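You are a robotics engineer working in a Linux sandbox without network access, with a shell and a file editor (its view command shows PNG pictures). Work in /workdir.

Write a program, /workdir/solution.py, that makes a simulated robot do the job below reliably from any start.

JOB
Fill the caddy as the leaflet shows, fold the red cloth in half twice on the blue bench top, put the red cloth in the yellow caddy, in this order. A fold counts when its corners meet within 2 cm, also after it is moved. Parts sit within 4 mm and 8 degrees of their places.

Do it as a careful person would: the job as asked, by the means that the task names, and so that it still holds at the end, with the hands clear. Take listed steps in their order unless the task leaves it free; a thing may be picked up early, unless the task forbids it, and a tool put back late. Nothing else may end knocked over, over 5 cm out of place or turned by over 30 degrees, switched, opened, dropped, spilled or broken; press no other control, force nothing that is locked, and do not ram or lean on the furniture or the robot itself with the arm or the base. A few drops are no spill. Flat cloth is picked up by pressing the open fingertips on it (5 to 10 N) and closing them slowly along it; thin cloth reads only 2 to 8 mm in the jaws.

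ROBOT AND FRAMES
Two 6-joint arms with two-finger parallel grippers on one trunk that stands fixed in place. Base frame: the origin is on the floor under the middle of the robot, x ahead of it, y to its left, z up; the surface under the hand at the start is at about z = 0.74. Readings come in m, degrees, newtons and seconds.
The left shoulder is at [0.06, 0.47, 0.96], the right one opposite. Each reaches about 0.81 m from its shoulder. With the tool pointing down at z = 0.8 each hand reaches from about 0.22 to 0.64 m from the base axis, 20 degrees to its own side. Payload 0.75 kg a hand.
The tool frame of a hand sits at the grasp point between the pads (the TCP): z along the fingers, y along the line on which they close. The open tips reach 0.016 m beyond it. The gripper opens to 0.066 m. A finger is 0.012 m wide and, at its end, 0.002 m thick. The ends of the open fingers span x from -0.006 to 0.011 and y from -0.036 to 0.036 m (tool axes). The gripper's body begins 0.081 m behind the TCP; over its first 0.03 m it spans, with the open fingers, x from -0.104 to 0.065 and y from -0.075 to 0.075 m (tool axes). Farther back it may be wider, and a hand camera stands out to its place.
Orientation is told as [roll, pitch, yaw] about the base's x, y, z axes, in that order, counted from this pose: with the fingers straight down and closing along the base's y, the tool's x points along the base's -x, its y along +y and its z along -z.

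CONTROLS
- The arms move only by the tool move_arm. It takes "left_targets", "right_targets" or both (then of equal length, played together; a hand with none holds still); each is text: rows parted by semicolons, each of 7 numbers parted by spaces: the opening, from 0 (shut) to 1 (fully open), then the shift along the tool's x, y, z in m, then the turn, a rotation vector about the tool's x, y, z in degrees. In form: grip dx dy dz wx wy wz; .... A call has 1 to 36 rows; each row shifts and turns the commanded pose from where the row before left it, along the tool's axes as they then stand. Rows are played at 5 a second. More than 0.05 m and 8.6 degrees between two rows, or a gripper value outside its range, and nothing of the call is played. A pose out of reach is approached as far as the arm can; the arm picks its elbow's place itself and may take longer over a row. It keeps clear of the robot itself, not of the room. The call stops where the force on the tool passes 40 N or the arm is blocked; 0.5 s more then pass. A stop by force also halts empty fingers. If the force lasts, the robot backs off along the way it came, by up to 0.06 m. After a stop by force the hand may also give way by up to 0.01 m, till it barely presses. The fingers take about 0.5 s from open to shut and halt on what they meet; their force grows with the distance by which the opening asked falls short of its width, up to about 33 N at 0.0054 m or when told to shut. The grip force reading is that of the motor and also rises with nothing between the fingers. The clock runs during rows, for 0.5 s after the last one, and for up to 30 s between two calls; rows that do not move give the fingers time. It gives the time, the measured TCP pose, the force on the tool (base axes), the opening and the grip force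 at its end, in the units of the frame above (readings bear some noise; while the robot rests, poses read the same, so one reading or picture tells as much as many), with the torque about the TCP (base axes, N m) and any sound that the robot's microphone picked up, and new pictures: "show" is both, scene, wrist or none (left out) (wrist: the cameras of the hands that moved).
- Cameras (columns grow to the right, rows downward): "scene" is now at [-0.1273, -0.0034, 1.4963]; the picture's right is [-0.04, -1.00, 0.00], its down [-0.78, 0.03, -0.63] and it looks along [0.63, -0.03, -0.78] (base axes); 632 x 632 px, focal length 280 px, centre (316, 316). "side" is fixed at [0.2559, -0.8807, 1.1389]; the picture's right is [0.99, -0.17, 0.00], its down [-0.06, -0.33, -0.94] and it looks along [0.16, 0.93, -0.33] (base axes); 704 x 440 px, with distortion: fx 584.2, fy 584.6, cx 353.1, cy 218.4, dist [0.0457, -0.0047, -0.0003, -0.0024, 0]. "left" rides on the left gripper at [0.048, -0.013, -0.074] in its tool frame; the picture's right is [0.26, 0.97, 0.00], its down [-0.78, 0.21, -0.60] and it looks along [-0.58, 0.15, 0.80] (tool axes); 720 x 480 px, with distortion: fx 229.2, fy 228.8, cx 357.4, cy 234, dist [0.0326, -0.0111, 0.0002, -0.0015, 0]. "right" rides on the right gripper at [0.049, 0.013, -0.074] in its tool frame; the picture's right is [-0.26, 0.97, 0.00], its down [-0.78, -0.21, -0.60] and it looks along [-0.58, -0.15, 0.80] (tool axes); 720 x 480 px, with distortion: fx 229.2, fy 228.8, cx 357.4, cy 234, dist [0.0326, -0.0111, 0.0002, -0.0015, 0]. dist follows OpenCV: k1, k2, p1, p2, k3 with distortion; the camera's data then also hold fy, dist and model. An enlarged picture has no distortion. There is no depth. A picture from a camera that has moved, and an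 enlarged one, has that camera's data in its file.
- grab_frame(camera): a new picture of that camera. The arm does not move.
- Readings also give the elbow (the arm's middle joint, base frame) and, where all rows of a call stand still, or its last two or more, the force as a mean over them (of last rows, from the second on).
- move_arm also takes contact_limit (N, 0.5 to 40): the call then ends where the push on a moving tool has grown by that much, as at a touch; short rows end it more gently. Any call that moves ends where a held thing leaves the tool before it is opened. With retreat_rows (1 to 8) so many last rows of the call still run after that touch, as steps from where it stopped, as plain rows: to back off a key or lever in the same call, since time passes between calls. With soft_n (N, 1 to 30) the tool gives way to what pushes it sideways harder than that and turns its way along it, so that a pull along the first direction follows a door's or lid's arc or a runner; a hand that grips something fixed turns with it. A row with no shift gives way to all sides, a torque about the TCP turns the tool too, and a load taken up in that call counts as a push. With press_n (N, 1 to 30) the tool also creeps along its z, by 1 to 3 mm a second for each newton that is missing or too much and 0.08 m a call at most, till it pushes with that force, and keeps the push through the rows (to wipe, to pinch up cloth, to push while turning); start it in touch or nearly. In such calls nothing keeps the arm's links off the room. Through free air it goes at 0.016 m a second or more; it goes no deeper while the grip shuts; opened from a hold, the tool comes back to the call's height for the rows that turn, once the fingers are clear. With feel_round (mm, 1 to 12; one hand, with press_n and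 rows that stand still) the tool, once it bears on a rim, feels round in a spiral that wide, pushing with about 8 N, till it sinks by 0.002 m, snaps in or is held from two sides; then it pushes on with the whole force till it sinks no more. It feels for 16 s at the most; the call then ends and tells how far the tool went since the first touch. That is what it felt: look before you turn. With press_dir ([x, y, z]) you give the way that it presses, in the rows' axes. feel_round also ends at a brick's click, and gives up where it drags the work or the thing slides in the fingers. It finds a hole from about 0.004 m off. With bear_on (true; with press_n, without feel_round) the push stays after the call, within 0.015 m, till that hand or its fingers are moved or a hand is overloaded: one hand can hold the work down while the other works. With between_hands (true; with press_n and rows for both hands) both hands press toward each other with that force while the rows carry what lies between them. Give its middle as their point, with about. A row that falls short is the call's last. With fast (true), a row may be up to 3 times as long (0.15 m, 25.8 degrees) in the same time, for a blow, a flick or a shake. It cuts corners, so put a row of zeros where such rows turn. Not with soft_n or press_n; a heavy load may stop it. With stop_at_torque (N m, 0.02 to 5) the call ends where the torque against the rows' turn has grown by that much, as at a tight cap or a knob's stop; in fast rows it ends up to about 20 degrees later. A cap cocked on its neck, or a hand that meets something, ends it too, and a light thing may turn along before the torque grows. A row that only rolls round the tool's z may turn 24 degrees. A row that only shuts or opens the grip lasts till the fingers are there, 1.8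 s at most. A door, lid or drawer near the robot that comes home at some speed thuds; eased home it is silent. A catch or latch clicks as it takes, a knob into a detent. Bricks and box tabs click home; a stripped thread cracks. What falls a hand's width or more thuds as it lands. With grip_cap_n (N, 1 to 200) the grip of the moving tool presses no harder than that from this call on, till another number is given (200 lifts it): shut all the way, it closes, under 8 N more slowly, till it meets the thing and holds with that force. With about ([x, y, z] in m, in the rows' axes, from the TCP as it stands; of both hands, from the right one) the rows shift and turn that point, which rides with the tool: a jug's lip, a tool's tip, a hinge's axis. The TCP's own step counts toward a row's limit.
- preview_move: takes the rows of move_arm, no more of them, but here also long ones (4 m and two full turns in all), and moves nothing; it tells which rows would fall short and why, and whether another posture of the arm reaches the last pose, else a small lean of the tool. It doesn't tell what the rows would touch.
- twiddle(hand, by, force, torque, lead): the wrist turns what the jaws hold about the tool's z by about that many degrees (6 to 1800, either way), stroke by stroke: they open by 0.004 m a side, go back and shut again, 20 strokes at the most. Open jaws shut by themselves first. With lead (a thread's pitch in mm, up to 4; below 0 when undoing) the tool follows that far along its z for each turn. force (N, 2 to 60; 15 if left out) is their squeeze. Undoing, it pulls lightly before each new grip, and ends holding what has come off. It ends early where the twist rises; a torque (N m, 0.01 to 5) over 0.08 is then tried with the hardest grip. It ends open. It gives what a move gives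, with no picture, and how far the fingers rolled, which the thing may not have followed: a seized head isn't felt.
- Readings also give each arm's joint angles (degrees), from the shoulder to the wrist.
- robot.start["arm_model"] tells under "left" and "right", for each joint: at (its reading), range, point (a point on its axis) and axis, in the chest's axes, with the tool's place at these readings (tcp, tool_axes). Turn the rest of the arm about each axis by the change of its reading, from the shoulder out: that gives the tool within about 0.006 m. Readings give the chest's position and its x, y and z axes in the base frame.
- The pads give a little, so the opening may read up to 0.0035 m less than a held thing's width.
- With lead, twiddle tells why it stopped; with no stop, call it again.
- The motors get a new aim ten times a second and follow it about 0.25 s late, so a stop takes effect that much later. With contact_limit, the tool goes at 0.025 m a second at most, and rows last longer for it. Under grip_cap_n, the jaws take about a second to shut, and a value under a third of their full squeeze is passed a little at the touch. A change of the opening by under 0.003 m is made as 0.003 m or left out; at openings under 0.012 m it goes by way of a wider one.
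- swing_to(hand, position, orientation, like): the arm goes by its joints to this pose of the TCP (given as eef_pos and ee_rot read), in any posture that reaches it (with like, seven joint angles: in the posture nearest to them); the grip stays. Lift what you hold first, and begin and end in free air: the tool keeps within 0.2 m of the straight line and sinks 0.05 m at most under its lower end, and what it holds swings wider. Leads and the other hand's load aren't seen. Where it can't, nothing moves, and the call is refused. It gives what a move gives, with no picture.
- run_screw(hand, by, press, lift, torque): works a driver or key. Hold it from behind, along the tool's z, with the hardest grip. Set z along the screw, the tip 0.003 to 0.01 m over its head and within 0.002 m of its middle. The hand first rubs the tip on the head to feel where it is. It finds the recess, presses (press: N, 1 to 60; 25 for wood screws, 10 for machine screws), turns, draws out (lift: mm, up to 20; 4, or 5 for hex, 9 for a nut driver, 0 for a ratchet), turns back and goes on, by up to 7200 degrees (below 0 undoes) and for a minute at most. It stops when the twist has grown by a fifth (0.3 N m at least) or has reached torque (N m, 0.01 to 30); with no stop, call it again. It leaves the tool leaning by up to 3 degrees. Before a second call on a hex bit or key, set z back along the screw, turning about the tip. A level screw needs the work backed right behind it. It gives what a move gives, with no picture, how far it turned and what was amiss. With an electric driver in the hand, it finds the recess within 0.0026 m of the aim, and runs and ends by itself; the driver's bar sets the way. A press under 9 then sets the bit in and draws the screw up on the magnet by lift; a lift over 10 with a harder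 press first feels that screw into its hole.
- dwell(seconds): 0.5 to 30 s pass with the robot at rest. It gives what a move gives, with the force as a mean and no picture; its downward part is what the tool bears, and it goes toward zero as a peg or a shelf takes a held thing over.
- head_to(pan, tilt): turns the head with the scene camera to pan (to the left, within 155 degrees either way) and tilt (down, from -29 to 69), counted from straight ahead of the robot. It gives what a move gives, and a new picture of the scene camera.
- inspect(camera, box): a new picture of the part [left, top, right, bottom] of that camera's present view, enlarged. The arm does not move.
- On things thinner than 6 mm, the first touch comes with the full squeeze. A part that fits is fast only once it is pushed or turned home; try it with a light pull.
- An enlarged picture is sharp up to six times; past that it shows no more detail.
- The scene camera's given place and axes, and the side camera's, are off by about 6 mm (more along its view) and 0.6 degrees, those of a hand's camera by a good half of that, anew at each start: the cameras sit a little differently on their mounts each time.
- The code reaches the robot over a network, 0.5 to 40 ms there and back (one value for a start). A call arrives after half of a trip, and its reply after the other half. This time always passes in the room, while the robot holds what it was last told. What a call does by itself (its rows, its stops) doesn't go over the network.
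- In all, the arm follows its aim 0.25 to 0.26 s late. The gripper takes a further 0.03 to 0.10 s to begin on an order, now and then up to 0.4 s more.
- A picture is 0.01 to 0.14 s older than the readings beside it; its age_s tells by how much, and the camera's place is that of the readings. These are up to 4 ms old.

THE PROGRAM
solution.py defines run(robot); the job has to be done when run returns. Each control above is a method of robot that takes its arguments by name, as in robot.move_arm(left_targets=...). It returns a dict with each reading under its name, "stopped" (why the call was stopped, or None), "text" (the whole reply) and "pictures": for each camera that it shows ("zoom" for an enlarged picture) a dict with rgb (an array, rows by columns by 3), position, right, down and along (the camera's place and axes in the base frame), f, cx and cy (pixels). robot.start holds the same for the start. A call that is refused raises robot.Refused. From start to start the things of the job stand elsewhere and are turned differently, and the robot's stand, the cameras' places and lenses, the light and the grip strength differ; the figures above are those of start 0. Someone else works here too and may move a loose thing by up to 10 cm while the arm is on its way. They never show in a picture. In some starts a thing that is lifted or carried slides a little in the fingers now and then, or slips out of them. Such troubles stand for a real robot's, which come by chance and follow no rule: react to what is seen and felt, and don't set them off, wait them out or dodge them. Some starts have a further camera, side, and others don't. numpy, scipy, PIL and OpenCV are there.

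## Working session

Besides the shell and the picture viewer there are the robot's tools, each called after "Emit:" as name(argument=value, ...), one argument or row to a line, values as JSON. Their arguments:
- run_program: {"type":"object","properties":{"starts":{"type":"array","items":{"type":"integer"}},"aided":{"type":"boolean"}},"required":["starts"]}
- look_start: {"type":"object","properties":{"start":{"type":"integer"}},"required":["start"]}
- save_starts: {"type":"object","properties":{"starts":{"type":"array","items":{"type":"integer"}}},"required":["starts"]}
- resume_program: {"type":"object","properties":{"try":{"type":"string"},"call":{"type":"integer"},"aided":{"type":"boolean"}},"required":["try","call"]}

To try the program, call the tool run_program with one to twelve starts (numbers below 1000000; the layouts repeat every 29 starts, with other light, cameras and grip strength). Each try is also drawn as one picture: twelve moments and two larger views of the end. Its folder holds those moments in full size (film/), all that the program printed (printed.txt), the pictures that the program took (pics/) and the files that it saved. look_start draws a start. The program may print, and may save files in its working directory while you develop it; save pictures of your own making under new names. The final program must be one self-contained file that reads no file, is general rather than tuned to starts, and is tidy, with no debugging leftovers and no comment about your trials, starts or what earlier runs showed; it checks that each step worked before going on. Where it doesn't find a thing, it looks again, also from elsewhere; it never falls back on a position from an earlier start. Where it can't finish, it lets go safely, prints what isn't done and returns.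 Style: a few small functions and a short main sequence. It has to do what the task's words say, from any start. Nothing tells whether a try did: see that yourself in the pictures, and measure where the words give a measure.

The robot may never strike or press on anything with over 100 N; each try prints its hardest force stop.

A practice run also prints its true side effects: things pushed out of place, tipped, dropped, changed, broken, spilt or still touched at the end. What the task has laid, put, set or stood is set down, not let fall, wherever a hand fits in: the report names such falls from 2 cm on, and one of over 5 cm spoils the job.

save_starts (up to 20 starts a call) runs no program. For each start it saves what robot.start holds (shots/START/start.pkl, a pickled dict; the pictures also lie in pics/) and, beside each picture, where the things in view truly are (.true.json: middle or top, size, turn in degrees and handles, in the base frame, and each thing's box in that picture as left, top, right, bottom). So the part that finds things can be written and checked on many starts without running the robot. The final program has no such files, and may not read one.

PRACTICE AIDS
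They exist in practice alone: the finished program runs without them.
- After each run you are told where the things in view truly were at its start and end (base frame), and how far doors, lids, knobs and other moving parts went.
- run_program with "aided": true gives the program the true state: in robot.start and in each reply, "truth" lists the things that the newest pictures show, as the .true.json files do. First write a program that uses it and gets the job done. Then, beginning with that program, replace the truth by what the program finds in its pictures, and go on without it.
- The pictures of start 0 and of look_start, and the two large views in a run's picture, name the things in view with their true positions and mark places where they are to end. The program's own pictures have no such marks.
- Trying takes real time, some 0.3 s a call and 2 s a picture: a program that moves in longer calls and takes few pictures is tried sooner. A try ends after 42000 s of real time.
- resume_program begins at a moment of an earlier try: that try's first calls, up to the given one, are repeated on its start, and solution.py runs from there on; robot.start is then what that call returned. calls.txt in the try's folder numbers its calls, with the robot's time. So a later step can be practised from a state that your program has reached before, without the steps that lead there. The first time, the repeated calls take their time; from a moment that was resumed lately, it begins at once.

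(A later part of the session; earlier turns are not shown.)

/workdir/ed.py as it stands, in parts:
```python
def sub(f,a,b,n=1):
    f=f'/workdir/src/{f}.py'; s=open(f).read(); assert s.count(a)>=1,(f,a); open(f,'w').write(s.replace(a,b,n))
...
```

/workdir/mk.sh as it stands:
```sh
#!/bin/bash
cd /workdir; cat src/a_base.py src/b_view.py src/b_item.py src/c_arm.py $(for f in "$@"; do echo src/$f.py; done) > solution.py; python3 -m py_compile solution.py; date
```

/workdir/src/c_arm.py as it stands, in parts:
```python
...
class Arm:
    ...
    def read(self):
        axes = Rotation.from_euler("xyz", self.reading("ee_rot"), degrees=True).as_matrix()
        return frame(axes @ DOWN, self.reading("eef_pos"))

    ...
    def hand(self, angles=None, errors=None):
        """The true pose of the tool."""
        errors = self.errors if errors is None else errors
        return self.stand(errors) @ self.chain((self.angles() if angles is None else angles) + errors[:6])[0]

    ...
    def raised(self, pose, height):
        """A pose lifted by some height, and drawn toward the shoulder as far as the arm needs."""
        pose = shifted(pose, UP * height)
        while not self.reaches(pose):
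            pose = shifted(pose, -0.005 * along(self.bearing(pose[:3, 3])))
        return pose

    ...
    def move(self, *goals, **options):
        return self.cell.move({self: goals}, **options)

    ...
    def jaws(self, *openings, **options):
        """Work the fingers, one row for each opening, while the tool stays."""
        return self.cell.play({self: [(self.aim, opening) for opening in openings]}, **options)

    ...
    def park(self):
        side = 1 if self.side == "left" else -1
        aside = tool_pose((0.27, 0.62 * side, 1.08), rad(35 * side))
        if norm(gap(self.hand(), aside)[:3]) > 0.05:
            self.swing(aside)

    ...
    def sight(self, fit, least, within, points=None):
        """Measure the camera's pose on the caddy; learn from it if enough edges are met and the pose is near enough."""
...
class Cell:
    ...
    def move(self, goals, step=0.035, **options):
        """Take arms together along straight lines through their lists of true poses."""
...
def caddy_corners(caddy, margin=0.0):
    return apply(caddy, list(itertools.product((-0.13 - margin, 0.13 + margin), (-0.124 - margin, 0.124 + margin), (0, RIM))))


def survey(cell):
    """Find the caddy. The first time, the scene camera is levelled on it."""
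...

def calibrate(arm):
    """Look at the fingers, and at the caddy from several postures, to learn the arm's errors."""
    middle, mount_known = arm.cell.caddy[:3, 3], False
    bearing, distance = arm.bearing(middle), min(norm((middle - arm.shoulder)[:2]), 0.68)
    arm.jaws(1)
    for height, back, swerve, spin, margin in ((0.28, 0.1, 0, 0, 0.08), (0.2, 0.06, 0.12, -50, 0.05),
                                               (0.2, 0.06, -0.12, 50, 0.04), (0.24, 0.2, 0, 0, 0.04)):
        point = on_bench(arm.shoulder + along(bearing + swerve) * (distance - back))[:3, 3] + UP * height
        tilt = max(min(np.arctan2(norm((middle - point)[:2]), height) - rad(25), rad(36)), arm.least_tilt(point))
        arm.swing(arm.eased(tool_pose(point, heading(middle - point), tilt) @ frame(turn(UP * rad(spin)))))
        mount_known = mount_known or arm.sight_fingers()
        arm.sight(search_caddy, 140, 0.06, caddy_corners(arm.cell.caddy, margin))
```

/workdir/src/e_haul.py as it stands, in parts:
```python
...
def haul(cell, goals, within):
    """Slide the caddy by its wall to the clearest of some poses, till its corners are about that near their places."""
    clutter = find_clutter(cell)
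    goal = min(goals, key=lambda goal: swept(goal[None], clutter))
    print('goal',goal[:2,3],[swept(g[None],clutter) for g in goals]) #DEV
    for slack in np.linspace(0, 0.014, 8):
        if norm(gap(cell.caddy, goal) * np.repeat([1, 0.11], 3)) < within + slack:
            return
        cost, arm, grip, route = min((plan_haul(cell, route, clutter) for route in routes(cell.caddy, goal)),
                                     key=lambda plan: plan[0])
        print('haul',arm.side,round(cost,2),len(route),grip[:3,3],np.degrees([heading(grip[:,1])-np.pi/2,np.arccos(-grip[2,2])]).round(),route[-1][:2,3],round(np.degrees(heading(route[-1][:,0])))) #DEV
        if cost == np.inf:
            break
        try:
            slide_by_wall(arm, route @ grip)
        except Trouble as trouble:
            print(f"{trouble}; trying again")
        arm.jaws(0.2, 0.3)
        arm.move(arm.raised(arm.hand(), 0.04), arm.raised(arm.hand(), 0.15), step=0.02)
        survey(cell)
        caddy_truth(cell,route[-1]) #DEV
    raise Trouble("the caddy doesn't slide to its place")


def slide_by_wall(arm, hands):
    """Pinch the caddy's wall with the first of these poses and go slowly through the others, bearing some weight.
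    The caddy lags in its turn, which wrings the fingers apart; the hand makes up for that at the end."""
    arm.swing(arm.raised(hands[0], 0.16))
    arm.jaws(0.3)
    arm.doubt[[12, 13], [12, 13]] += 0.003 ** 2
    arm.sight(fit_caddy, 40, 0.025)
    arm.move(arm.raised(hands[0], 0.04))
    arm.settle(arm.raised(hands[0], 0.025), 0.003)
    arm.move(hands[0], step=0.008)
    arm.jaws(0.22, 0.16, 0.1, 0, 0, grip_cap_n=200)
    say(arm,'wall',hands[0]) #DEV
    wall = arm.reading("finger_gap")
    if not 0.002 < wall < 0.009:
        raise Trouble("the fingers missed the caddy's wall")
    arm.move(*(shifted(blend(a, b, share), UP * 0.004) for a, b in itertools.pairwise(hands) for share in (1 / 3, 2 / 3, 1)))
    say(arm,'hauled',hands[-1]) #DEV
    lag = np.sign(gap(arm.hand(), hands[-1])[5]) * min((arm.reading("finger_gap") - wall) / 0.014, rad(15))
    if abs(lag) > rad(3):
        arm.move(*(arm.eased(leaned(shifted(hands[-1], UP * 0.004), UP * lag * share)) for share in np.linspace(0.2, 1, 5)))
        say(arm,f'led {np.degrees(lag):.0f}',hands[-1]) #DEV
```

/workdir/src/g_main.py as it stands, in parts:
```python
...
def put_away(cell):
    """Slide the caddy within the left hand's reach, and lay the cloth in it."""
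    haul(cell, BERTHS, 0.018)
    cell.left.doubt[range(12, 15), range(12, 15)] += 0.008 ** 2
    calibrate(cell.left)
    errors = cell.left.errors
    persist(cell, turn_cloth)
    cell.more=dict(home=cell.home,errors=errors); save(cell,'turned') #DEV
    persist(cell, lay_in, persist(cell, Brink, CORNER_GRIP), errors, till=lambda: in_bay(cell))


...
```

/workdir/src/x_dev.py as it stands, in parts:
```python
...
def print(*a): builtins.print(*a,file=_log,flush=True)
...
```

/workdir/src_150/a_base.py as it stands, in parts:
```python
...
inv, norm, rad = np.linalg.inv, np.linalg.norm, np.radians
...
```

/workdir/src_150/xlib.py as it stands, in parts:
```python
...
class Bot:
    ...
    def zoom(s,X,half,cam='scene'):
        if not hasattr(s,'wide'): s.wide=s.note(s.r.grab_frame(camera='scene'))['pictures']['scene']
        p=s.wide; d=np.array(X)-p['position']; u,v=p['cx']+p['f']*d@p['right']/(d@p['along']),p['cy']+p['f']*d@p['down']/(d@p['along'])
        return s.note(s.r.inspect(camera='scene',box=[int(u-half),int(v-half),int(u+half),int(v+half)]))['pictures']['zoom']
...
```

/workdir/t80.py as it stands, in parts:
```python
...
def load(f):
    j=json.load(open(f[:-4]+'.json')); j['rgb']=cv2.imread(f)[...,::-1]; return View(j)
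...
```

View /workdir/m1.png

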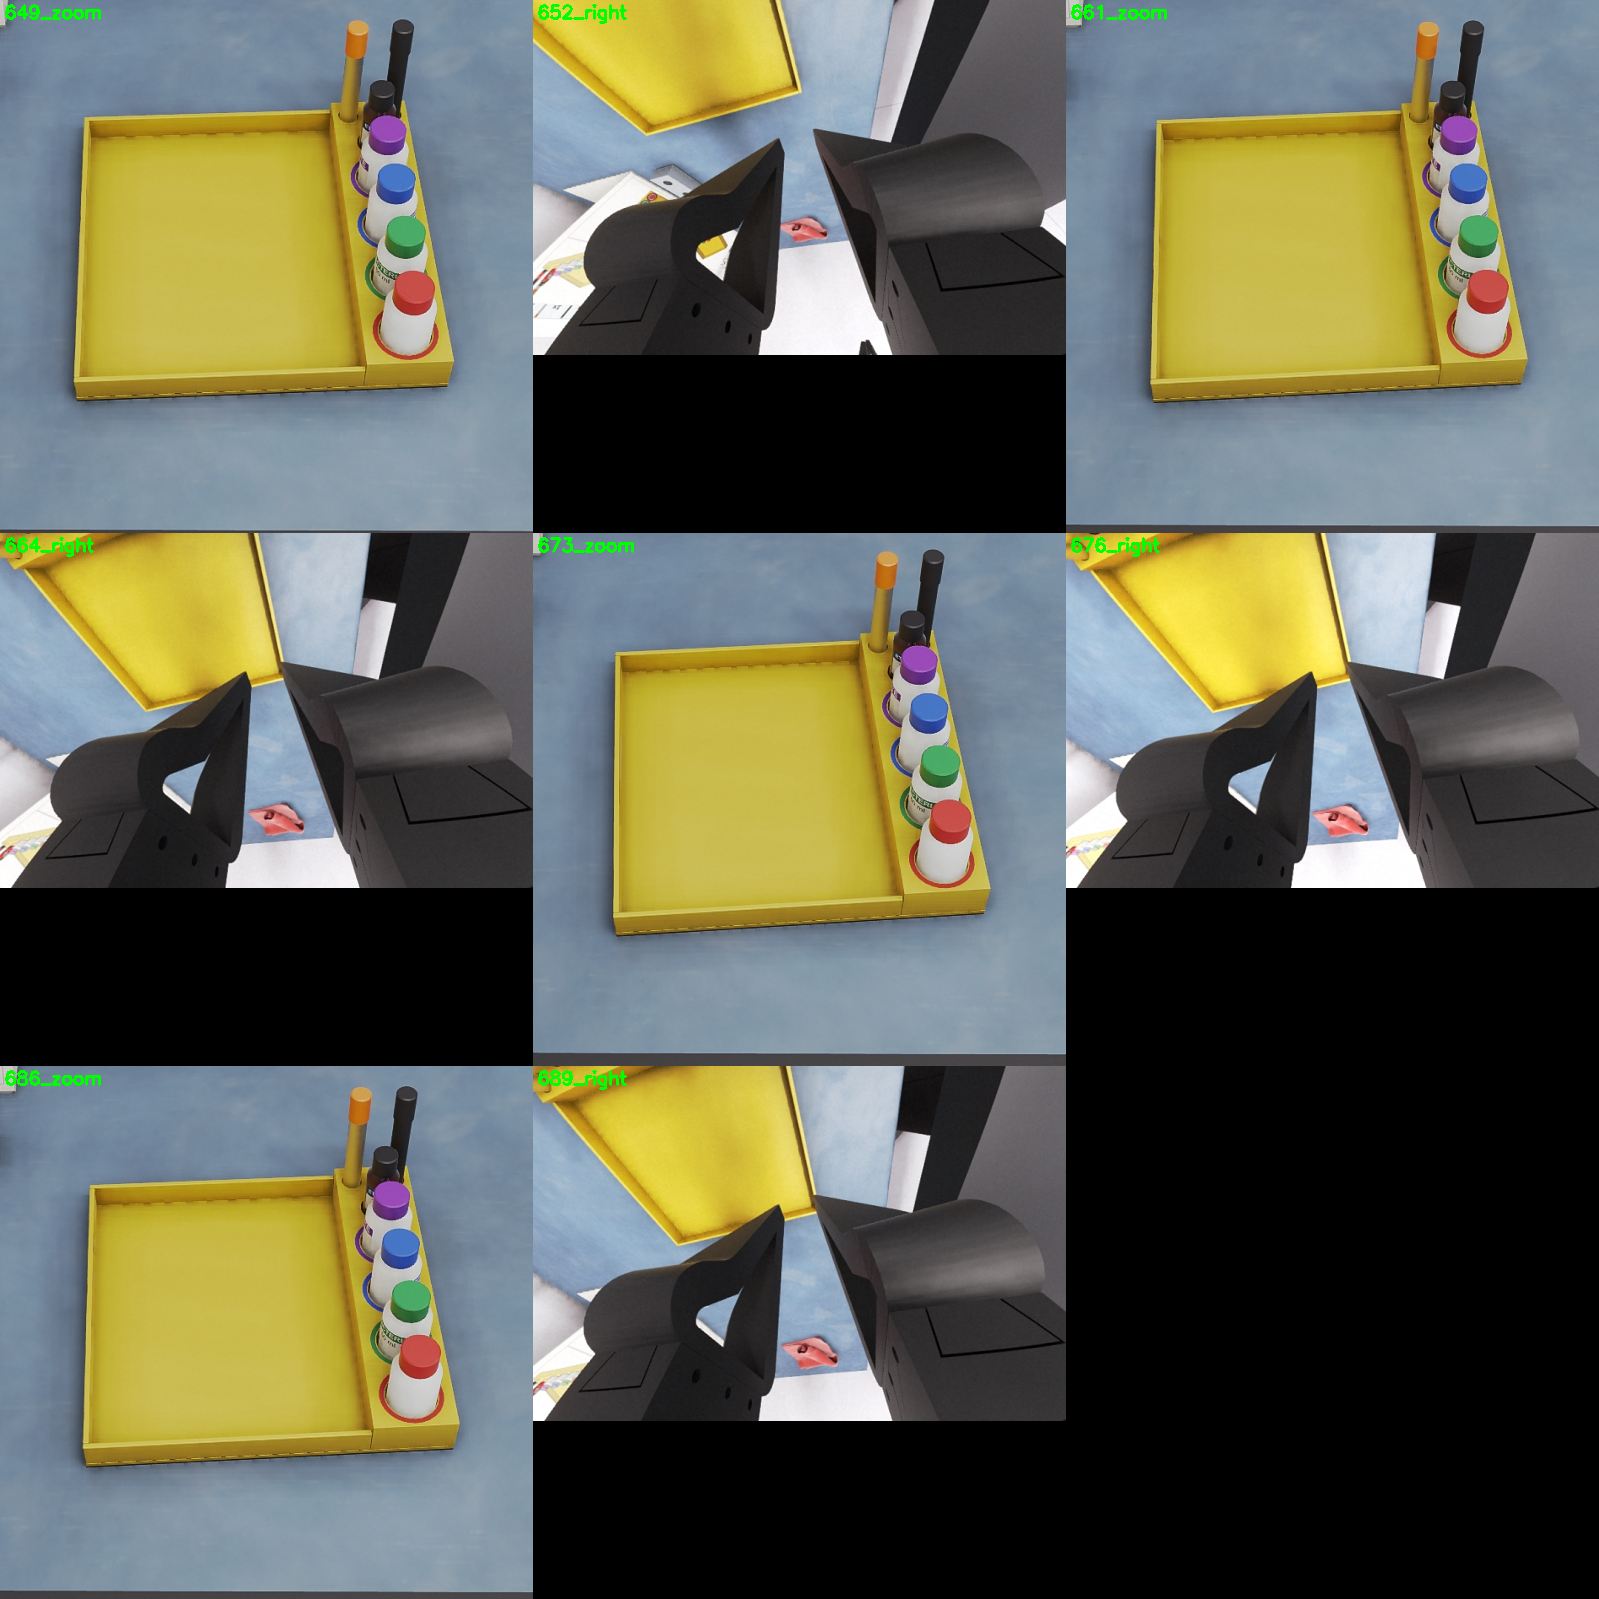

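```bash
cd /workdir && cat t50.py; ls runs/153_start120/ | head -30; grep -h -A1 "^haul " runs/1{4[0-6],50,53}_*/log.txt 2>/dev/null| grep ^calib | python3 -c "
import sys,re,numpy as np
R=[]
for l in sys.stdin:
    v=np.array(re.search(r'\[(.*)\]',l)[1].split(),float); R.append((l.split()[1][0],int(l.split()[2]),round(np.linalg.norm(v[:3]),1)))
print(len(R)); print(sorted(R,key=lambda r:-r[2])[:25]); print(np.percentile([r[2] for r in R],[50,75,90]))"; cat src/x_dev.py | head -70
```

```text
import sys,pickle,types
src=''.join(open(f'/workdir/src/{n}.py').read() for n in 'a_base b_view b_item c_arm d_fill e_haul f_fold'.split())
exec(src)
np.set_printoptions(precision=3,suppress=True,linewidth=170)
def unpack(d):
    v=View.__new__(View); v.rgb=cv2.imdecode(d['rgb'],1).astype(np.float32); v.pose=v.told=d['pose']; v.focal=d['focal']; v.centre=d['centre']; v.dist=d['dist']; return v
def loads(f):
    f=open(f,'rb')
    while True:
        try: yield pickle.load(f)
        except EOFError: return
if __name__=='__main__':
  for s in sys.argv[1:]:
    for d in loads(f'runs/{s}/pinch.pkl'):
        c=Cloth(unpack(d['before'])); print(s,c.corners[:,:2].tolist())
        for near,far,side in ((0,3,1),(1,2,-1)):
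            outward,farward=c.leftward*side,unit(c.corners[far]-c.corners[near])
            p=c.corners[[near,far]].mean(0)-outward*.036
            print(side,(c.rim(p,farward)-p)@farward,(c.rim(p,-farward)-p)@farward)
        cv2.imwrite('v/a.png',c.view.rgb[...,::-1])
calls.txt
d.pkl
fill.pkl
film
film.png
fold.pkl
fold1.pkl
log.txt
pics
pinch.pkl
printed.txt
solution.py
194
[('r', 67, np.float64(15.9)), ('l', 113, np.float64(9.9)), ('r', 102, np.float64(8.4)), ('r', 69, np.float64(8.1)), ('l', 133, np.float64(8.1)), ('r', 64, np.float64(7.8)), ('r', 67, np.float64(7.5)), ('r', 79, np.float64(6.5)), ('r', 61, np.float64(6.3)), ('r', 127, np.float64(6.2)), ('r', 68, np.float64(6.0)), ('l', 123, np.float64(6.0)), ('r', 136, np.float64(5.9)), ('r', 94, np.float64(5.5)), ('r', 71, np.float64(5.4)), ('r', 78, np.float64(5.1)), ('r', 122, np.float64(5.0)), ('r', 148, np.float64(5.0)), ('r', 62, np.float64(4.9)), ('r', 146, np.float64(4.8)), ('r', 79, np.float64(4.7)), ('r', 149, np.float64(4.6)), ('r', 78, np.float64(4.6)), ('r', 137, np.float64(4.5)), ('r', 165, np.float64(4.4))]
[2.2  3.6  4.77]
import pickle
np.set_printoptions(precision=3,suppress=True,linewidth=170)
TRUTH={}
import builtins
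_log=open('log.txt','w')
def print(*a): builtins.print(*a,file=_log,flush=True)
_call=Cell.call
def _note(r):
    for t in r.get('truth') or []: TRUTH[t['name']+('T' if 'top' in t else '')]=t
def _spy(self,control,**a):
    r=_call(self,control,**a); _note(r)
    if r.get('stopped'): print('STOP',r['time_s'],r['stopped'][:90],[(r[s+'_eef_pos'],r[s+'_force']) for s in ('left','right') if s+' hand' in r['stopped']])
    extra=[l for l in r['text'].split('\n') if not l.startswith(('left_','right_','time_s','chest','head pan','truth','left joints','right joints','stopped','stops so')) and l.strip()]
    if extra and control in ('move_arm','swing_to'): print('TEXT',r.get('time_s'),' | '.join(extra)[:260])
    return r
Cell.call=_spy
U=np.repeat([1e3,57.3],3)
LAYS=np.array([[0.455, -0.2, 0.384, 0.258], [0.51, -0.227, 0.398, 0.266], [0.509, -0.284, 0.399, 0.239], [0.534, -0.249, 0.385, 0.236], [0.44, -0.045, 0.404, 0.432], [0.511, -0.257, 0.401, 0.272], [0.56, -0.494, 0.455, 0.02], [0.455, -0.35, 0.384, 0.06], [0.557, -0.21, 0.459, 0.298], [0.496, -0.358, 0.41, 0.104], [0.455, -0.2, 0.41, 0.204], [0.471, -0.299, 0.384, 0.208], [0.474, -0.45, 0.415, 0.072], [0.505, -0.15, 0.447, 0.284], [0.455, -0.3, 0.387, 0.146], [0.487, -0.394, 0.405, 0.165], [0.507, -0.344, 0.383, 0.118], [0.455, -0.2, 0.415, 0.232], [0.51, -0.259, 0.407, 0.264], [0.481, -0.324, 0.418, 0.088], [0.539, -0.256, 0.397, 0.171], [0.447, -0.406, 0.377, 0.079], [0.526, -0.317, 0.388, 0.114], [0.48, -0.354, 0.385, 0.134], [0.483, -0.216, 0.386, 0.219], [0.455, -0.2, 0.403, 0.221], [0.473, -0.22, 0.414, 0.266], [0.488, -0.237, 0.413, 0.227], [0.565, -0.34, 0.419, 0.154]])
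def layout():
    return int(np.argmin(norm(LAYS-[*TRUTH['yellow caddy']['centre'][:2],*TRUTH['red cloth']['centre'][:2]],axis=1)))
def say(arm,tag='',goal=None):
    H=arm.hand()
    print(tag,arm.side[0],'t',arm.cell.reply['time_s'],H[:3,3],'' if goal is None else (gap(goal,H)*U).round(1),'F',arm.reading('force'),'gap',arm.reading('finger_gap'),arm.reading('gripper_force'))
def to_scene(cell):
    t=TRUTH['yellow caddy']; return cell.caddy@inv(frame(turn(UP*rad(t['yaw'])),(*t['centre'][:2],BENCH)))
def cloth_old(cell,tag='',pic=True):
    if not hasattr(cell,'cbox'):
        m=np.array(TRUTH['red cloth']['centre']); cell.cbox=m+np.array([[-.2,.25,0],[.2,-.25,0],[.2,.25,.12],[-.2,-.25,0]])
    if pic: cell.scene(cell.cbox)
    t=TRUTH['red cloth']; c=apply(cell.G,t['own_corners'])
    print(tag,'cloth',(c-[0,0,.74]).__mul__(1000).round().astype(int).tolist(),t['top_z'],t.get('lies_open')); return c

def guarded(f):
    def run(robot):
        try: f(robot)
        except Exception:
            import traceback; print(traceback.format_exc()[-700:])
    return run
N={'purple':'purple capped bottle','blue':'blue capped bottle','green':'green capped bottle','red':'red capped bottle','spirit':'small spirit bottle','thermometer':'thermometer case','marker':'black labelling marker'}
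D=[]
def keep(tag,v,arm,part,**more):
    D.append(dict(tag=tag,k=part.name,rgb=cv2.imencode('.png',v.rgb.astype(np.uint8))[1],pose=v.pose,focal=v.focal,centre=v.centre,dist=v.dist,hand=arm.hand(),truth=dict(TRUTH.get(N[part.name],{})),caddy=arm.cell.caddy,**more))
    pickle.dump(D[-1],open('d.pkl','ab'))
def err(cell,part,pose):
    t=TRUTH.get(N[part.name])
    if not t: return ''
    return ((apply(pose,UP*part.height/2)-apply(cell.G,t['centre']))*1e3).round(1),round((np.degrees(heading(pose[:,0])-heading(cell.G[:,0]))-t['yaw']+90+180)%360-180),t['tilt']
def again(robot):
    """pop the next queued experiment and rebuild the cell of its try"""
    import os,types
    jobs=eval(open('/workdir/queue.txt').read())
    here=np.array(robot.start['left_joint angles']); t=robot.start['time_s']
    for i,(name,kw) in enumerate(jobs):
        if not any(abs(float(l.split()[1])-t)<.11 and 'swing_to' in l for l in open(f'/workdir/runs/{name}/calls.txt') if l[0].isdigit()): continue
        try: os.close(os.open(f'/workdir/q/{i}',os.O_CREAT|os.O_EXCL)); break
        except FileExistsError: pass
    print('JOB',i,name,kw)
    s=pickle.load(open(f"/workdir/runs/{kw.pop('state',name)}/{kw.pop('file','state')}.pkl","rb"))
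    first=s.get('start') or pickle.load(open(f"/workdir/shots/{name.split('start')[1]}/start.pkl",'rb'))
    cell=Cell(types.SimpleNamespace(start=first)); cell.robot,cell.reply,cell.first,cell.more=robot,robot.start,first,s.get('more',{}); _note(first)
    cell.home=cell.more.get('home'); cell.caddy,cell.G,cell.scene_error=s['caddy'],s['G'],s['se']
    for a,e in zip(cell.arms,s['errors']): a.errors,a.doubt,a.aim,a.leaning=e; a.grip=.45
    cell.lenses['scene']=View(cell.call('head_to',pan=s.get('pan',0),tilt=50)['pictures']['scene'])
    return cell,kw
```

```bash
cd /workdir && python3 - <<'E'
from ed import *
sub('e_haul','''        try:
            slide_by_wall(arm, route @ grip)
        except Trouble as trouble:
            print(f"{trouble}; trying again")
        arm.jaws(0.2, 0.3)
        arm.move(arm.raised(arm.hand(), 0.04), arm.raised(arm.hand(), 0.15), step=0.02)
        survey(cell)
''','''        try:
            slide_by_wall(arm, route @ grip)
            leave_wall(arm)
        except Trouble as trouble:
            print(f"{trouble}; trying again")
            leave_wall(arm)
            recalibrate(arm)
''')
sub('e_haul',"arm.sight(fit_caddy, 40, 0.025)","arm.sight(fit_caddy, 40, 0.012)")
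s=open('src/e_haul.py').read().rstrip('\n')
s+='''


def leave_wall(arm):
    """Let go of the caddy, and see where it is now."""
    arm.jaws(0.2, 0.3)
    arm.move(arm.raised(arm.hand(), 0.04), arm.raised(arm.hand(), 0.15), step=0.02)
    survey(arm.cell)


'''
open('src/e_haul.py','w').write(s)
s=open('src/c_arm.py').read().rstrip('\n')
s+='''


def recalibrate(arm):
    """The same after work elsewhere on the bench."""
    arm.doubt[range(12, 15), range(12, 15)] += 0.008 ** 2
    calibrate(arm)


'''
s=s.replace('''caddy_corners(arm.cell.caddy, margin))
''','''caddy_corners(arm.cell.caddy, margin))
    arm.park()
''')
open('src/c_arm.py','w').write(s)
sub('g_main','''    cell.left.doubt[range(12, 15), range(12, 15)] += 0.008 ** 2
    calibrate(cell.left)
''','''    recalibrate(cell.left)
''')
sub('g_main','''            calibrate(arm)
            arm.park()
''','''            calibrate(arm)
''')
E
grep -n "calibrate(" src/{c_arm,d_fill,e_haul,f_fold,g_main}.py
cat > t96.py <<'E'
import glob,re,numpy as np,itertools
np.set_printoptions(precision=1,suppress=True,linewidth=170)
C=[];names=[]
for r in (144,145,146,148,149,150,151,153):
  for d in sorted(glob.glob(f'runs/{r}_*')):
    try: L=open(d+'/log.txt').read()
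    except: continue
    m=re.findall(r'F fold2 (\[\[.*?\]\])',L)
    if m:
        c=np.array(eval(m[-1]),float)
        e=re.findall(r'C bay .* S (\d+)',L)
        off=re.findall(r'offset (.*)',L)[-1]; dr=re.findall(r'drift (\[.*?\]) (\[.*?\])',L)[-1]
        if np.ptp(c[:,:2],axis=0).max()<45: C.append(c); print(d[5:].replace('start',''),(c-c[1])[[0,3,2]].astype(int).tolist(),int(max(np.linalg.norm(a-b) for a in c for b in c)),e[-1:] ,off,dr)
C=np.array(C); print(len(C)); print((C-C[:,1:2]).mean(0),(C-C[:,1:2]).std(0))
E
python3 t96.py; grep -n "def inF" -A12 src/x_dev2.py
```

```text
src/c_arm.py:379:def calibrate(arm):
src/c_arm.py:394:def recalibrate(arm):
src/c_arm.py:397:    calibrate(arm)
src/e_haul.py:87:            recalibrate(arm)
src/g_main.py:70:    recalibrate(cell.left)
src/g_main.py:98:            calibrate(arm)
144_282 [[-4, -6, 2], [-2, -10, -3], [-4, 0, -4]] 10 ['14'] [3, 8, 0] ('[0, 3, 0]', '[2, 11, 0]')
144_283 [[-1, -7, 3], [-5, -10, -2], [1, 2, -4]] 13 ['14'] [3, 7, 0] ('[0, 3, 0]', '[3, 4, 0]')
144_284 [[3, -7, 2], [4, -9, -2], [3, 2, -3]] 11 ['12'] [2, 3, 0] ('[1, 2, 0]', '[2, -5, 0]')
144_285 [[-5, -6, 1], [0, -6, -3], [0, 8, -4]] 15 ['15'] [2, 5, 0] ('[1, 1, 0]', '[2, 8, 0]')
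144_286 [[-1, -7, 2], [2, -13, -2], [-1, -4, -3]] 13 ['14'] [3, -1, 0] ('[0, 0, 0]', '[2, -3, 0]')
144_287 [[-4, -4, 2], [-5, -8, -2], [-10, 4, -4]] 13 ['12'] [3, 0, 0] ('[0, 0, 0]', '[3, 0, 0]')
144_288 [[-5, -10, 3], [2, -14, -2], [1, -4, -3]] 14 ['13'] [1, 1, 0] ('[2, 2, 0]', '[3, -8, 0]')
144_289 [[-7, 1, 14], [-9, -11, -3], [-11, 3, -4]] 20 ['25'] [0, 6, 0] ('[3, 3, 0]', '[2, 7, 0]')
144_290 [[-2, -6, 3], [-2, -13, -2], [-3, -4, -4]] 13 ['11'] [2, 2, 0] ('[1, 2, 0]', '[3, 3, 0]')
144_291 [[-6, -6, 7], [-1, -9, -3], [-1, 4, -4]] 15 ['22'] [3, 0, 0] ('[0, 0, 0]', '[3, -1, 0]')
144_292 [[2, -5, 2], [-2, -9, -3], [-6, 2, -5]] 12 ['12'] [3, -2, 0] ('[0, 0, 0]', '[3, -2, 0]')
145_293 [[-3, -8, 1], [0, -9, -1], [-3, 2, -3]] 11 ['13'] [2, 0, 0] ('[1, 0, 0]', '[2, 0, 0]')
145_295 [[-1, -7, 2], [-4, -12, -2], [-9, -2, -4]] 12 ['10'] [3, 1, 0] ('[0, 0, 0]', '[3, 0, 0]')
145_296 [[-8, -5, 3], [-8, -12, -4], [-8, 5, -4]] 17 ['19'] [3, 3, 0] ('[0, 1, 0]', '[2, -4, 0]')
145_297 [[-4, -5, 1], [0, -13, -3], [1, -1, -4]] 13 ['16'] [3, 8, 0] ('[0, 4, 0]', '[2, 12, 0]')
145_298 [[-2, -8, 1], [-1, -8, -2], [-2, 2, -4]] 11 ['11'] [3, 1, 0] ('[0, 0, 0]', '[3, 1, 0]')
145_299 [[-6, -11, 9], [-12, -8, 0], [2, 7, -1]] 22 ['20'] [3, -1, 0] ('[0, 0, 0]', '[3, -6, 0]')
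145_300 [[-2, -5, 5], [-1, -7, -2], [-3, 3, -4]] 12 ['14'] [2, 4, 0] ('[1, 0, 0]', '[3, 6, 0]')
145_301 [[-4, -7, 6], [0, -9, -2], [-4, 2, -3]] 12 ['14'] [2, 0, 0] ('[1, 0, 0]', '[3, 0, 0]')
145_302 [[-6, -8, 1], [-1, -15, -4], [2, 1, -4]] 16 ['18'] [3, 8, 0] ('[0, 4, 0]', '[-2, 7, 0]')
145_303 [[-1, -8, 2], [3, -9, -2], [1, 3, -3]] 12 ['9'] [2, -1, 0] ('[1, 0, 0]', '[3, -3, 0]')
145_304 [[40, -3, -2], [35, -8, -4], [37, -4, -5]] 40 ['43'] [3, 1, 0] ('[0, 0, 0]', '[3, -1, 0]')
145_305 [[-3, -5, 2], [-7, -9, -3], [-9, 4, -4]] 13 ['11'] [3, 4, 0] ('[0, 2, 0]', '[3, 6, 0]')
150_318 [[-4, -6, 0], [-4, -9, -4], [-6, 2, -5]] 11 ['10'] [4, 11, 0] ('[-1, 4, 0]', '[2, 13, 0]')
150_320 [[-5, -4, 1], [0, -6, -3], [-2, 5, -4]] 11 ['14'] [3, 1, 0] ('[0, 0, 0]', '[3, 1, 0]')
150_322 [[-7, -7, 6], [-3, -8, -2], [-6, 4, -4]] 14 ['16'] [3, -2, 0] ('[0, 0, 0]', '[3, -3, 0]')
150_324 [[-5, -6, 1], [3, -5, -3], [-1, 7, -4]] 14 ['15'] [2, 1, 0] ('[1, 1, 0]', '[3, 1, 0]')
150_325 [[1, -7, 2], [-4, -10, -3], [-4, 3, -4]] 13 ['15'] [3, 5, 0] ('[0, 1, 0]', '[2, 8, 0]')
150_326 [[-7, -11, 1], [-3, -16, -1], [4, -1, -3]] 16 ['20'] [3, 9, 0] ('[0, 4, 0]', '[3, 5, 0]')
150_327 [[-4, -7, 7], [-6, -6, -1], [-5, 6, -3]] 16 ['16'] [3, -2, 0] ('[0, 0, 0]', '[3, -8, 0]')
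150_328 [[-2, -5, 5], [1, -6, -2], [-4, 5, -3]] 12 ['10'] [2, 2, 0] ('[1, 1, 0]', '[3, 4, 0]')
150_329 [[-3, -5, 4], [-2, -10, -2], [-7, 0, -4]] 11 ['10'] [3, 1, 0] ('[0, 0, 0]', '[3, 1, 0]')
150_330 [[-8, -8, 5], [3, -12, -2], [0, -1, -3]] 13 ['14'] [0, 5, 0] ('[3, 4, 0]', '[3, 5, 0]')
151_33 [[-4, -9, 1], [-3, -12, -3], [-6, -1, -4]] 12 [] [2, 3, 0] ('[0, 1, 0]', '[3, 0, 0]')
151_4 [[-9, -9, 5], [-3, -10, -3], [-3, 5, -4]] 17 [] [1, 3, 0] ('[1, 1, 0]', '[3, -1, 0]')
151_62 [[-8, -9, 2], [-7, -13, -3], [-7, 2, -4]] 15 [] [1, 5, 0] ('[0, 1, 0]', '[-1, 4, 0]')
151_91 [[-3, -8, 1], [-4, -11, -3], [-5, 3, -4]] 14 [] [1, 6, 0] ('[-1, 3, 0]', '[1, 4, 0]')
153_120 [[-4, -7, 1], [-2, -9, -3], [-4, 3, -4]] 12 [] [1, 2, 0] ('[1, 1, 0]', '[3, 0, 0]')
153_149 [[-3, -5, 4], [-7, -5, -1], [-6, 5, -3]] 12 ['13'] [3, 1, 0] ('[0, 0, 0]', '[3, 0, 0]')
153_33 [[-11, -9, 1], [-3, -9, -3], [0, 5, -4]] 18 ['22'] [0, 5, 0] ('[1, 2, 0]', '[0, 4, 0]')
153_331 [[-4, -3, 1], [-4, -8, -2], [-10, 4, -4]] 13 ['11'] [3, 6, 0] ('[0, 2, 0]', '[3, 4, 0]')
153_332 [[-5, -9, 6], [1, -5, -2], [6, 9, -3]] 22 ['21'] [2, -1, 0] ('[1, 0, 0]', '[3, -3, 0]')
153_333 [[-2, -6, 4], [1, -13, -3], [-4, -2, -4]] 13 ['16'] [3, 6, 0] ('[0, 3, 0]', '[3, 0, 0]')
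153_334 [[-5, -12, 1], [-1, -13, -4], [1, 2, -4]] 16 ['15'] [5, 8, 0] ('[-2, 3, 0]', '[1, 4, 0]')
153_335 [[-3, -4, 1], [-3, -10, -3], [-5, 3, -4]] 13 ['17'] [3, 6, 0] ('[0, 3, 0]', '[2, 0, 0]')
153_336 [[-5, -3, 3], [0, -11, -2], [-6, -1, -4]] 11 ['19'] [3, 1, 0] ('[0, 0, 0]', '[3, 0, 0]')
153_337 [[-4, -9, 1], [-1, -10, -1], [0, 3, -3]] 13 ['12'] [2, 1, 0] ('[1, 0, 0]', '[2, 1, 0]')
153_338 [[-12, -7, 1], [-3, -13, -4], [-1, 3, -4]] 16 ['18'] [3, 9, 0] ('[0, 4, 0]', '[-2, 13, 0]')
153_62 [[-8, -12, 2], [1, -16, -2], [2, -1, -3]] 16 ['17'] [2, 7, 0] ('[-1, 3, 0]', '[-4, 6, 0]')
49
[[-3.3 -6.7  2.8]
 [ 0.   0.   0. ]
 [-2.1  2.2 -3.7]
 [-1.4 -9.9 -2.5]] [[6.9 2.5 2.7]
 [0.  0.  0. ]
 [6.9 3.1 0.7]
 [6.2 2.8 0.9]]
32:def inF(cell,tag,F,pic=False):
33-    if not TRUTH: return
34-    if pic: cell.scene(apply(F,[[-.18,.03,0],[.05,-.42,0],[.05,.03,.2],[-.18,-.42,0]]))
35-    c=apply(inv(F),own(cell)); print('F',tag,mm(c[[0,3,1,2]]),'d',mm((c[[0,3]].mean(0)-c[[1,2]].mean(0))[:2]),'S',spread(c),cell.left.reading('finger_gap'))
36-def ab(cell,poses):
37-    if not TRUTH: return
38-    cell.view=cell.scene(box_round(cell.cloth.outline,.04)); c=own(cell); out=[]
39-    for arm,n,f in ((cell.left,0,3),(cell.right,1,2)):
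40-        u=unit(c[f]-c[n]); t=arm.tip(); out.append(np.array([(t-c[n])@u,(c[f]-t)@u]))
41-    return np.array(out)
42-def pack(v): return dict(rgb=cv2.imencode('.png',v.rgb.astype(np.uint8))[1],pose=v.pose,focal=v.focal,centre=v.centre,dist=v.dist)
43-def pinch_note(cell,poses,A):
44-    if not TRUTH: return
```

```bash
cd /workdir && sed -n 1,31p src/x_dev2.py; for r in 144_start289 144_start291 145_start299 150_start326 153_start33 153_start336 153_start335 153_start338 153_start332; do echo == $r; grep -E "^(F fold2|F shut|F edge|C hang|C laid|C in|tool)" runs/$r/log.txt | sed -n '/F fold2/,$p' | cut -c1-150; done
```

```text
V=dict(off=.0035,tilt=6,most=41,skip=0,tab=.024,gx=.06,hz=.003,hn=4,ex=.008,ey=.002)
def own(cell): return apply(cell.G, TRUTH['red cloth']['own_corners'])
def spread(c): return int(round(1e3*max(norm(a-b) for a in c for b in c)))
def mm(x): return (np.array(x)*1e3).round().astype(int).tolist()
def cloth_truth(cell,tag,seen=None,pic=False,F=None):
    if not TRUTH: return
    if pic:
        m=apply(cell.G,TRUTH['red cloth']['centre']); t=cell.left.tip(); m=(m+t)/2 if t[2]<1.06 else m; m[2]=.8; cell.scene(m+np.array([[-.15,.25,-.06],[.15,-.25,0],[.15,.2,.14],[-.15,-.25,-.06]]))
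    c=own(cell); t=TRUTH['red cloth']
    print('C',tag,cell.reply['time_s'],mm(c[0]-[0,0,BENCH]),'rel',mm(c[1:]-c[0]),'S',spread(c),'pairs',spread(c[[0,3]]),spread(c[[1,2]]),t['top_z'],t['lies_open'],
      '' if F is None else ('inF',mm(apply(inv(F),c)[:,:2].mean(0)),mm(apply(inv(F),apply(cell.G,t['corners']))[:,:2])))
    if seen is not None: print('  seen',mm((seen.corners-apply(cell.G,t['corners'])[[np.argmin(norm(apply(cell.G,t['corners'])-k,axis=1)) for k in seen.corners]])[:,:2]),'box-own',mm((seen.corner(0)-c[0])[:2]),mm((seen.corner(1)-c[1])[:2]),'size',mm([seen.depth,seen.width]),round(np.degrees(heading(seen.ahead))))
def intool(arm):
    if TRUTH: print('  tool',mm(apply(inv(arm.hand()@TIP),own(arm.cell))),arm.reading('finger_gap'),arm.reading('gripper_force'))
def caddy_truth(cell,pose):
    if not TRUTH: return
    t=TRUTH['yellow caddyT']; T=cell.G@frame(turn(UP*rad(t['yaw'])),(*t['top'][:2],BENCH))@frame(origin=(.028,0,0))
    print('caddy',T[:2,3],t['yaw'],'off plan',(gap(pose,T)*U).round()[[0,1,5]],'seen',(gap(T,cell.caddy)*U).round()[[0,1,5]],[np.r_[e[0],e[2]].round().astype(int).tolist() for p in PARTS for e in [err(cell,p,seat(T,p))] if e])
def begin(robot,arms=(0,1)):
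    cell=Cell(robot); _note(robot.start); k=layout(); survey(cell); cell.G=to_scene(cell)
    for i in arms: calibrate(cell.arms[i]); cell.arms[i].park()
    return cell,k
def save(cell,name='state'):
    if not TRUTH: return
    cell.clear(); cell.left.swing(tool_pose((0.27,0.62,1.085),rad(35))); print('SAVE',name,cell.reply['time_s']); pickle.dump(dict(start=getattr(cell,'first',cell.robot.start),more=getattr(cell,'more',{}),errors=[(a.errors,a.doubt,a.aim,a.leaning) for a in cell.arms],caddy=cell.caddy,G=cell.G,se=cell.scene_error,pan=round(cell.reply['head pan, tilt'][0]/10)*10),open(name+'.pkl','wb'))
def start_no(robot):
    import glob
    for f in glob.glob('/workdir/shots/*/start.pkl'):
        s=pickle.load(open(f,'rb'))
        if s['left_joint angles']==robot.start['left_joint angles'] and np.allclose(s['pictures']['scene']['position'],robot.start['pictures']['scene']['position'],atol=1e-5): return int(f.split('/')[-2])
    return -1
== 144_start289
F fold2 [[-7, -374, 19], [0, -375, 5], [-11, -372, 1], [-9, -386, 2]] d [6, 5] S 21 0.0265
F edge [[9, -12, 19], [-2, -11, 5], [7, -14, 1], [5, 0, 2]] d [-3, -4] S 21 0.0659
F edge [[2, -13, 4], [-4, -9, 2], [7, -15, -8], [4, -2, -10]] d [-6, -2] S 18 0.0659
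F shut [[27, -9, 20], [0, -9, 31], [9, -14, 22], [9, -1, 28]] d [5, -1] S 29 0.0039
C hang 830.1 [483, 533, 260] rel [[-17, -6, 6], [-15, 3, 18], [-21, -8, 20]] S 30 pairs 30 15 1.02 0.13 
C laid 842.5 [322, -59, 35] rel [[-18, -5, 8], [-15, 4, 19], [-24, -5, 20]] S 32 pairs 32 15 0.795 0.26 ('inF', [23, -24], [[165, -166], [143, 14], [1
C in 849.8 [306, -54, 14] rel [[-17, 4, -8], [-18, 18, -7], [-25, 6, -4]] S 26 pairs 26 14 0.775 0.28 ('inF', [6, -11], [[165, -167], [144, 15], [3, 0
== 144_start291
F fold2 [[-14, -396, 12], [-8, -390, 5], [-9, -386, 1], [-9, -399, 2]] d [-2, -1] S 16 0.0265
F edge [[-1, -8, 10], [-5, -15, 5], [-5, -19, 1], [-6, -7, 2]] d [2, 1] S 15 0.0659
F edge [[-3, -12, 4], [-6, -19, 1], [-5, -24, -6], [-7, -14, -11]] d [2, 3] S 16 0.0659
F shut [[-7, -12, 41], [-8, -18, 37], [-9, -23, 28], [-8, -13, 34]] d [1, 3] S 17 0.0039
C hang 714.4 [446, 632, 273] rel [[-8, -5, -13], [-5, 3, -6], [-4, -4, -5]] S 16 pairs 8 11 1.013 0.13 
C laid 726.5 [285, -68, 60] rel [[-9, -7, -12], [-4, 2, -2], [-5, -4, -2]] S 17 pairs 7 14 0.8 0.24 ('inF', [10, -29], [[152, -154], [122, 22], [11, -
C in 731.9 [260, -48, 26] rel [[-3, -17, -8], [-1, -4, -2], [-1, -6, 0]] S 19 pairs 6 14 0.778 0.25 ('inF', [-11, -13], [[154, -155], [122, 22], [-10,
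== 145_start299
F fold2 [[-7, -409, 11], [-1, -398, 2], [1, -391, 1], [-13, -406, 2]] d [2, -5] S 22 0.0258
F edge [[15, -12, 8], [8, -24, 3], [4, -33, 1], [18, -15, 2]] d [1, 6] S 25 0.0657
F edge [[11, -15, -2], [7, -28, -2], [3, -36, -3], [16, -21, -9]] d [0, 7] S 22 0.0657
F shut [[16, -16, 34], [12, -27, 30], [6, -37, 24], [20, -21, 26]] d [1, 7] S 25 0.0045
C hang 667.5 [473, 549, 276] rel [[-14, -15, -13], [2, -1, -9], [-6, -9, -6]] S 24 pairs 12 22 1.016 0.12 
C laid 679.6 [314, -62, 57] rel [[-13, -16, -10], [1, 0, -7], [-6, -9, -4]] S 23 pairs 12 21 0.797 0.24 ('inF', [19, -30], [[147, -169], [143, -18], [
C in 686.7 [290, -41, 10] rel [[-7, -21, -4], [5, -5, -2], [-1, -13, -2]] S 22 pairs 13 20 0.774 0.26 ('inF', [1, -10], [[148, -173], [143, -17], [3, 
== 150_start326
F fold2 [[-13, -389, 5], [-6, -378, 4], [-2, -379, 1], [-9, -394, 3]] d [-4, 3] S 17 0.0262
F edge [[14, -4, 6], [5, -17, 4], [0, -15, 1], [7, 0, 3]] d [6, -3] S 18 0.0658
F edge [[11, -7, 3], [4, -19, 3], [-1, -18, -5], [6, -5, -9]] d [5, -1] S 19 0.0658
F shut [[15, -10, 30], [9, -21, 25], [3, -20, 24], [12, -6, 29]] d [5, -2] S 17 0.0045
C hang 612.5 [471, 483, 268] rel [[-14, -8, -4], [-2, 3, 3], [-7, -9, -7]] S 18 pairs 13 18 1.011 0.13 
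C laid 624.5 [311, -60, 51] rel [[-14, -7, -4], [-2, 3, 4], [-8, -9, -6]] S 18 pairs 13 18 0.795 0.25 ('inF', [19, -28], [[157, -160], [143, 6], [11, 
C in 631.5 [290, -47, 24] rel [[-9, -5, -18], [-3, 11, -17], [-3, -9, -14]] S 21 pairs 17 17 0.774 0.27 ('inF', [0, -13], [[157, -165], [143, 6], [0, 
== 153_start33
F fold2 [[-15, -400, 6], [-4, -391, 5], [-4, -386, 1], [-7, -400, 2]] d [-4, -2] S 18 0.0262
F edge [[11, -2, 7], [2, -13, 5], [1, -18, 1], [3, -4, 2]] d [4, 4] S 20 0.066
F edge [[11, -1, 5], [1, -13, 3], [1, -18, -1], [2, -5, -4]] d [5, 4] S 21 0.066
F shut [[18, -4, 33], [9, -15, 31], [7, -22, 26], [9, -8, 31]] d [6, 5] S 22 0.0041
C hang 827.3 [422, 832, 259] rel [[-14, -13, -8], [-9, -2, 1], [-10, -9, -2]] S 21 pairs 14 15 1.0 0.12 
C laid 840.5 [315, -69, 52] rel [[-15, -12, -9], [-8, -1, -1], [-11, -9, -3]] S 21 pairs 15 15 0.792 0.24 ('inF', [21, -33], [[153, -175], [144, 0], [
C in 847.7 [296, -51, 18] rel [[-12, -17, -12], [-6, -4, -10], [-9, -10, -8]] S 24 pairs 16 14 0.784 0.26 ('inF', [2, -19], [[154, -177], [145, 0], [3
== 153_start336
F fold2 [[-8, -390, 8], [-3, -387, 5], [-9, -388, 1], [-3, -398, 3]] d [0, 5] S 13 0.0262
F edge [[7, -16, 7], [3, -17, 5], [9, -17, 1], [2, -7, 3]] d [-1, -4] S 12 0.0656
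F edge [[6, -18, 6], [3, -18, 4], [9, -21, -8], [2, -12, -9]] d [-1, -1] S 17 0.0656
F shut [[12, -21, 29], [9, -21, 28], [15, -21, 21], [10, -13, 30]] d [-2, -4] S 13 0.0044
C hang 701.0 [463, 632, 271] rel [[0, 3, -7], [-1, 7, 4], [-3, -1, 0]] S 12 pairs 3 12 1.015 0.12 
C laid 713.8 [300, -66, 50] rel [[-1, 3, -7], [-2, 6, 3], [-3, -1, 0]] S 10 pairs 3 10 0.793 0.26 ('inF', [20, -27], [[143, 5], [20, -23], [-4, -175],
C in 720.9 [287, -50, 24] rel [[-2, 4, -18], [-4, 9, -16], [-5, 2, -14]] S 19 pairs 15 6 0.772 0.28 ('inF', [5, -10], [[145, 5], [3, -5], [-4, -176], 
== 153_start335
F fold2 [[-8, -394, 6], [-5, -390, 5], [-10, -387, 1], [-8, -400, 2]] d [2, 2] S 13 0.026
F edge [[3, -6, 6], [-2, -11, 5], [3, -14, 1], [0, -1, 2]] d [-1, -1] S 14 0.0655
F edge [[0, -11, 2], [-4, -15, 0], [1, -21, -9], [-2, -9, -13]] d [-1, 2] S 15 0.0655
F shut [[5, -15, 30], [3, -18, 28], [7, -22, 21], [7, -11, 28]] d [-3, 0] S 13 0.0046
C hang 603.0 [464, 532, 266] rel [[-4, -2, -9], [0, 5, 1], [-4, -1, -1]] S 13 pairs 4 13 1.007 0.13 
C laid 615.0 [312, -77, 54] rel [[-4, -2, -10], [0, 5, 2], [-4, -1, -1]] S 14 pairs 4 14 0.796 0.26 ('inF', [23, -36], [[166, -172], [143, 5], [25, -3
C in 622.3 [291, -61, 12] rel [[0, -6, -6], [-2, 8, -5], [-3, -2, -2]] S 14 pairs 4 14 0.778 0.27 ('inF', [2, -21], [[168, -174], [144, 6], [2, -13], 
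== 153_start338
F fold2 [[-17, -384, 6], [-5, -377, 5], [-6, -374, 1], [-8, -390, 1]] d [-4, 2] S 16 0.0265
F edge [[12, -6, 7], [1, -15, 5], [2, -17, 1], [3, -1, 1]] d [4, -2] S 16 0.066
F edge [[11, -8, 3], [1, -15, 2], [1, -19, -5], [2, -7, -14]] d [4, 1] S 19 0.066
F shut [[14, -12, 29], [6, -18, 27], [6, -21, 22], [10, -6, 28]] d [1, -1] S 16 0.0044
C hang 615.1 [472, 517, 272] rel [[-10, -7, -6], [-4, 6, 4], [-9, -5, 0]] S 17 pairs 10 17 1.016 0.14 
C laid 627.6 [303, -67, 53] rel [[-11, -6, -7], [-4, 5, 4], [-9, -5, -1]] S 17 pairs 10 17 0.797 0.26 ('inF', [18, -28], [[164, -164], [139, 14], [20,
C in 634.8 [284, -54, 23] rel [[-9, -5, -17], [-7, 11, -17], [-8, -4, -13]] S 21 pairs 16 16 0.777 0.28 ('inF', [-2, -14], [[165, -166], [139, 15], [-
== 153_start332
F fold2 [[-9, -398, 10], [-4, -389, 4], [2, -380, 1], [-3, -394, 2]] d [-6, -7] S 23 0.0266
F edge [[11, -3, 7], [8, -14, 4], [2, -22, 1], [5, -7, 2]] d [5, 6] S 22 0.0658
F edge [[9, -5, 1], [6, -14, 1], [1, -24, -3], [5, -10, -5]] d [4, 8] S 21 0.0658
F shut [[13, -5, 33], [10, -14, 28], [4, -22, 22], [10, -9, 29]] d [4, 6] S 22 0.0043
C hang 714.3 [461, 688, 270] rel [[-13, -14, -12], [-5, -3, -4], [-5, -7, -6]] S 23 pairs 10 16 1.01 0.13 
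C laid 727.3 [310, -61, 56] rel [[-15, -13, -13], [-4, -3, -4], [-5, -7, -6]] S 24 pairs 10 17 0.796 0.24 ('inF', [21, -30], [[160, -165], [140, 5], [
C in 734.6 [287, -45, 12] rel [[-10, -19, -6], [-5, -5, -4], [-1, -10, -3]] S 22 pairs 10 15 0.78 0.26 ('inF', [0, -17], [[162, -168], [140, 5], [-2, 
```

```bash
cd /workdir && cat > t97.py <<'E'
import sys,glob,re,cv2,numpy as np,json,os
ims=[]
for r in sys.argv[1:]:
    L=open(f'runs/{r}/log.txt').read()
    calls=[l.split() for l in open(f'runs/{r}/calls.txt') if l[0].isdigit()]
    pics=sorted(glob.glob(f'runs/{r}/pics/*zoom.json'))
    T=[(json.load(open(p)).get('time_s'),p) for p in pics]
    for tag in ('laid','in'):
        m=re.findall(r'C %s ([\d.]+) (\[.*?\])'%tag,L)[-1]; t=float(m[0]); P=np.array(eval(m[1]))/1e3+[0,0,.74]
        k=[i for i,c in enumerate([c for c in calls if 'inspect' in ' '.join(c)]) if abs(float(c[1])-t)<1.2]
        p=pics[k[0]]; j=json.load(open(p)); im=cv2.imread(p[:-4]+'png')
        d=P+[.01,-.01,0]-j['position']; u=j['cx']+j['f']*(d@j['right'])/(d@j['along']); v=j['cy']+j['f']*(d@j['down'])/(d@j['along'])
        s=int(j['f']*.075/(d@j['along']))
        c=cv2.resize(cv2.getRectSubPix(im,(2*s,2*s),(u,v)),(380,380),interpolation=cv2.INTER_CUBIC); cv2.putText(c,r+' '+tag,(4,18),0,.6,(0,255,0),2); ims.append(c)
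while len(ims)%4: ims.append(ims[0]*0)
cv2.imwrite('m1.png',np.vstack([np.hstack(ims[i:i+4]) for i in range(0,len(ims),4)]))
E
python3 t97.py 153_start336 153_start338 150_start326 153_start331 153_start332 153_start335
```

```text
(no output)
```

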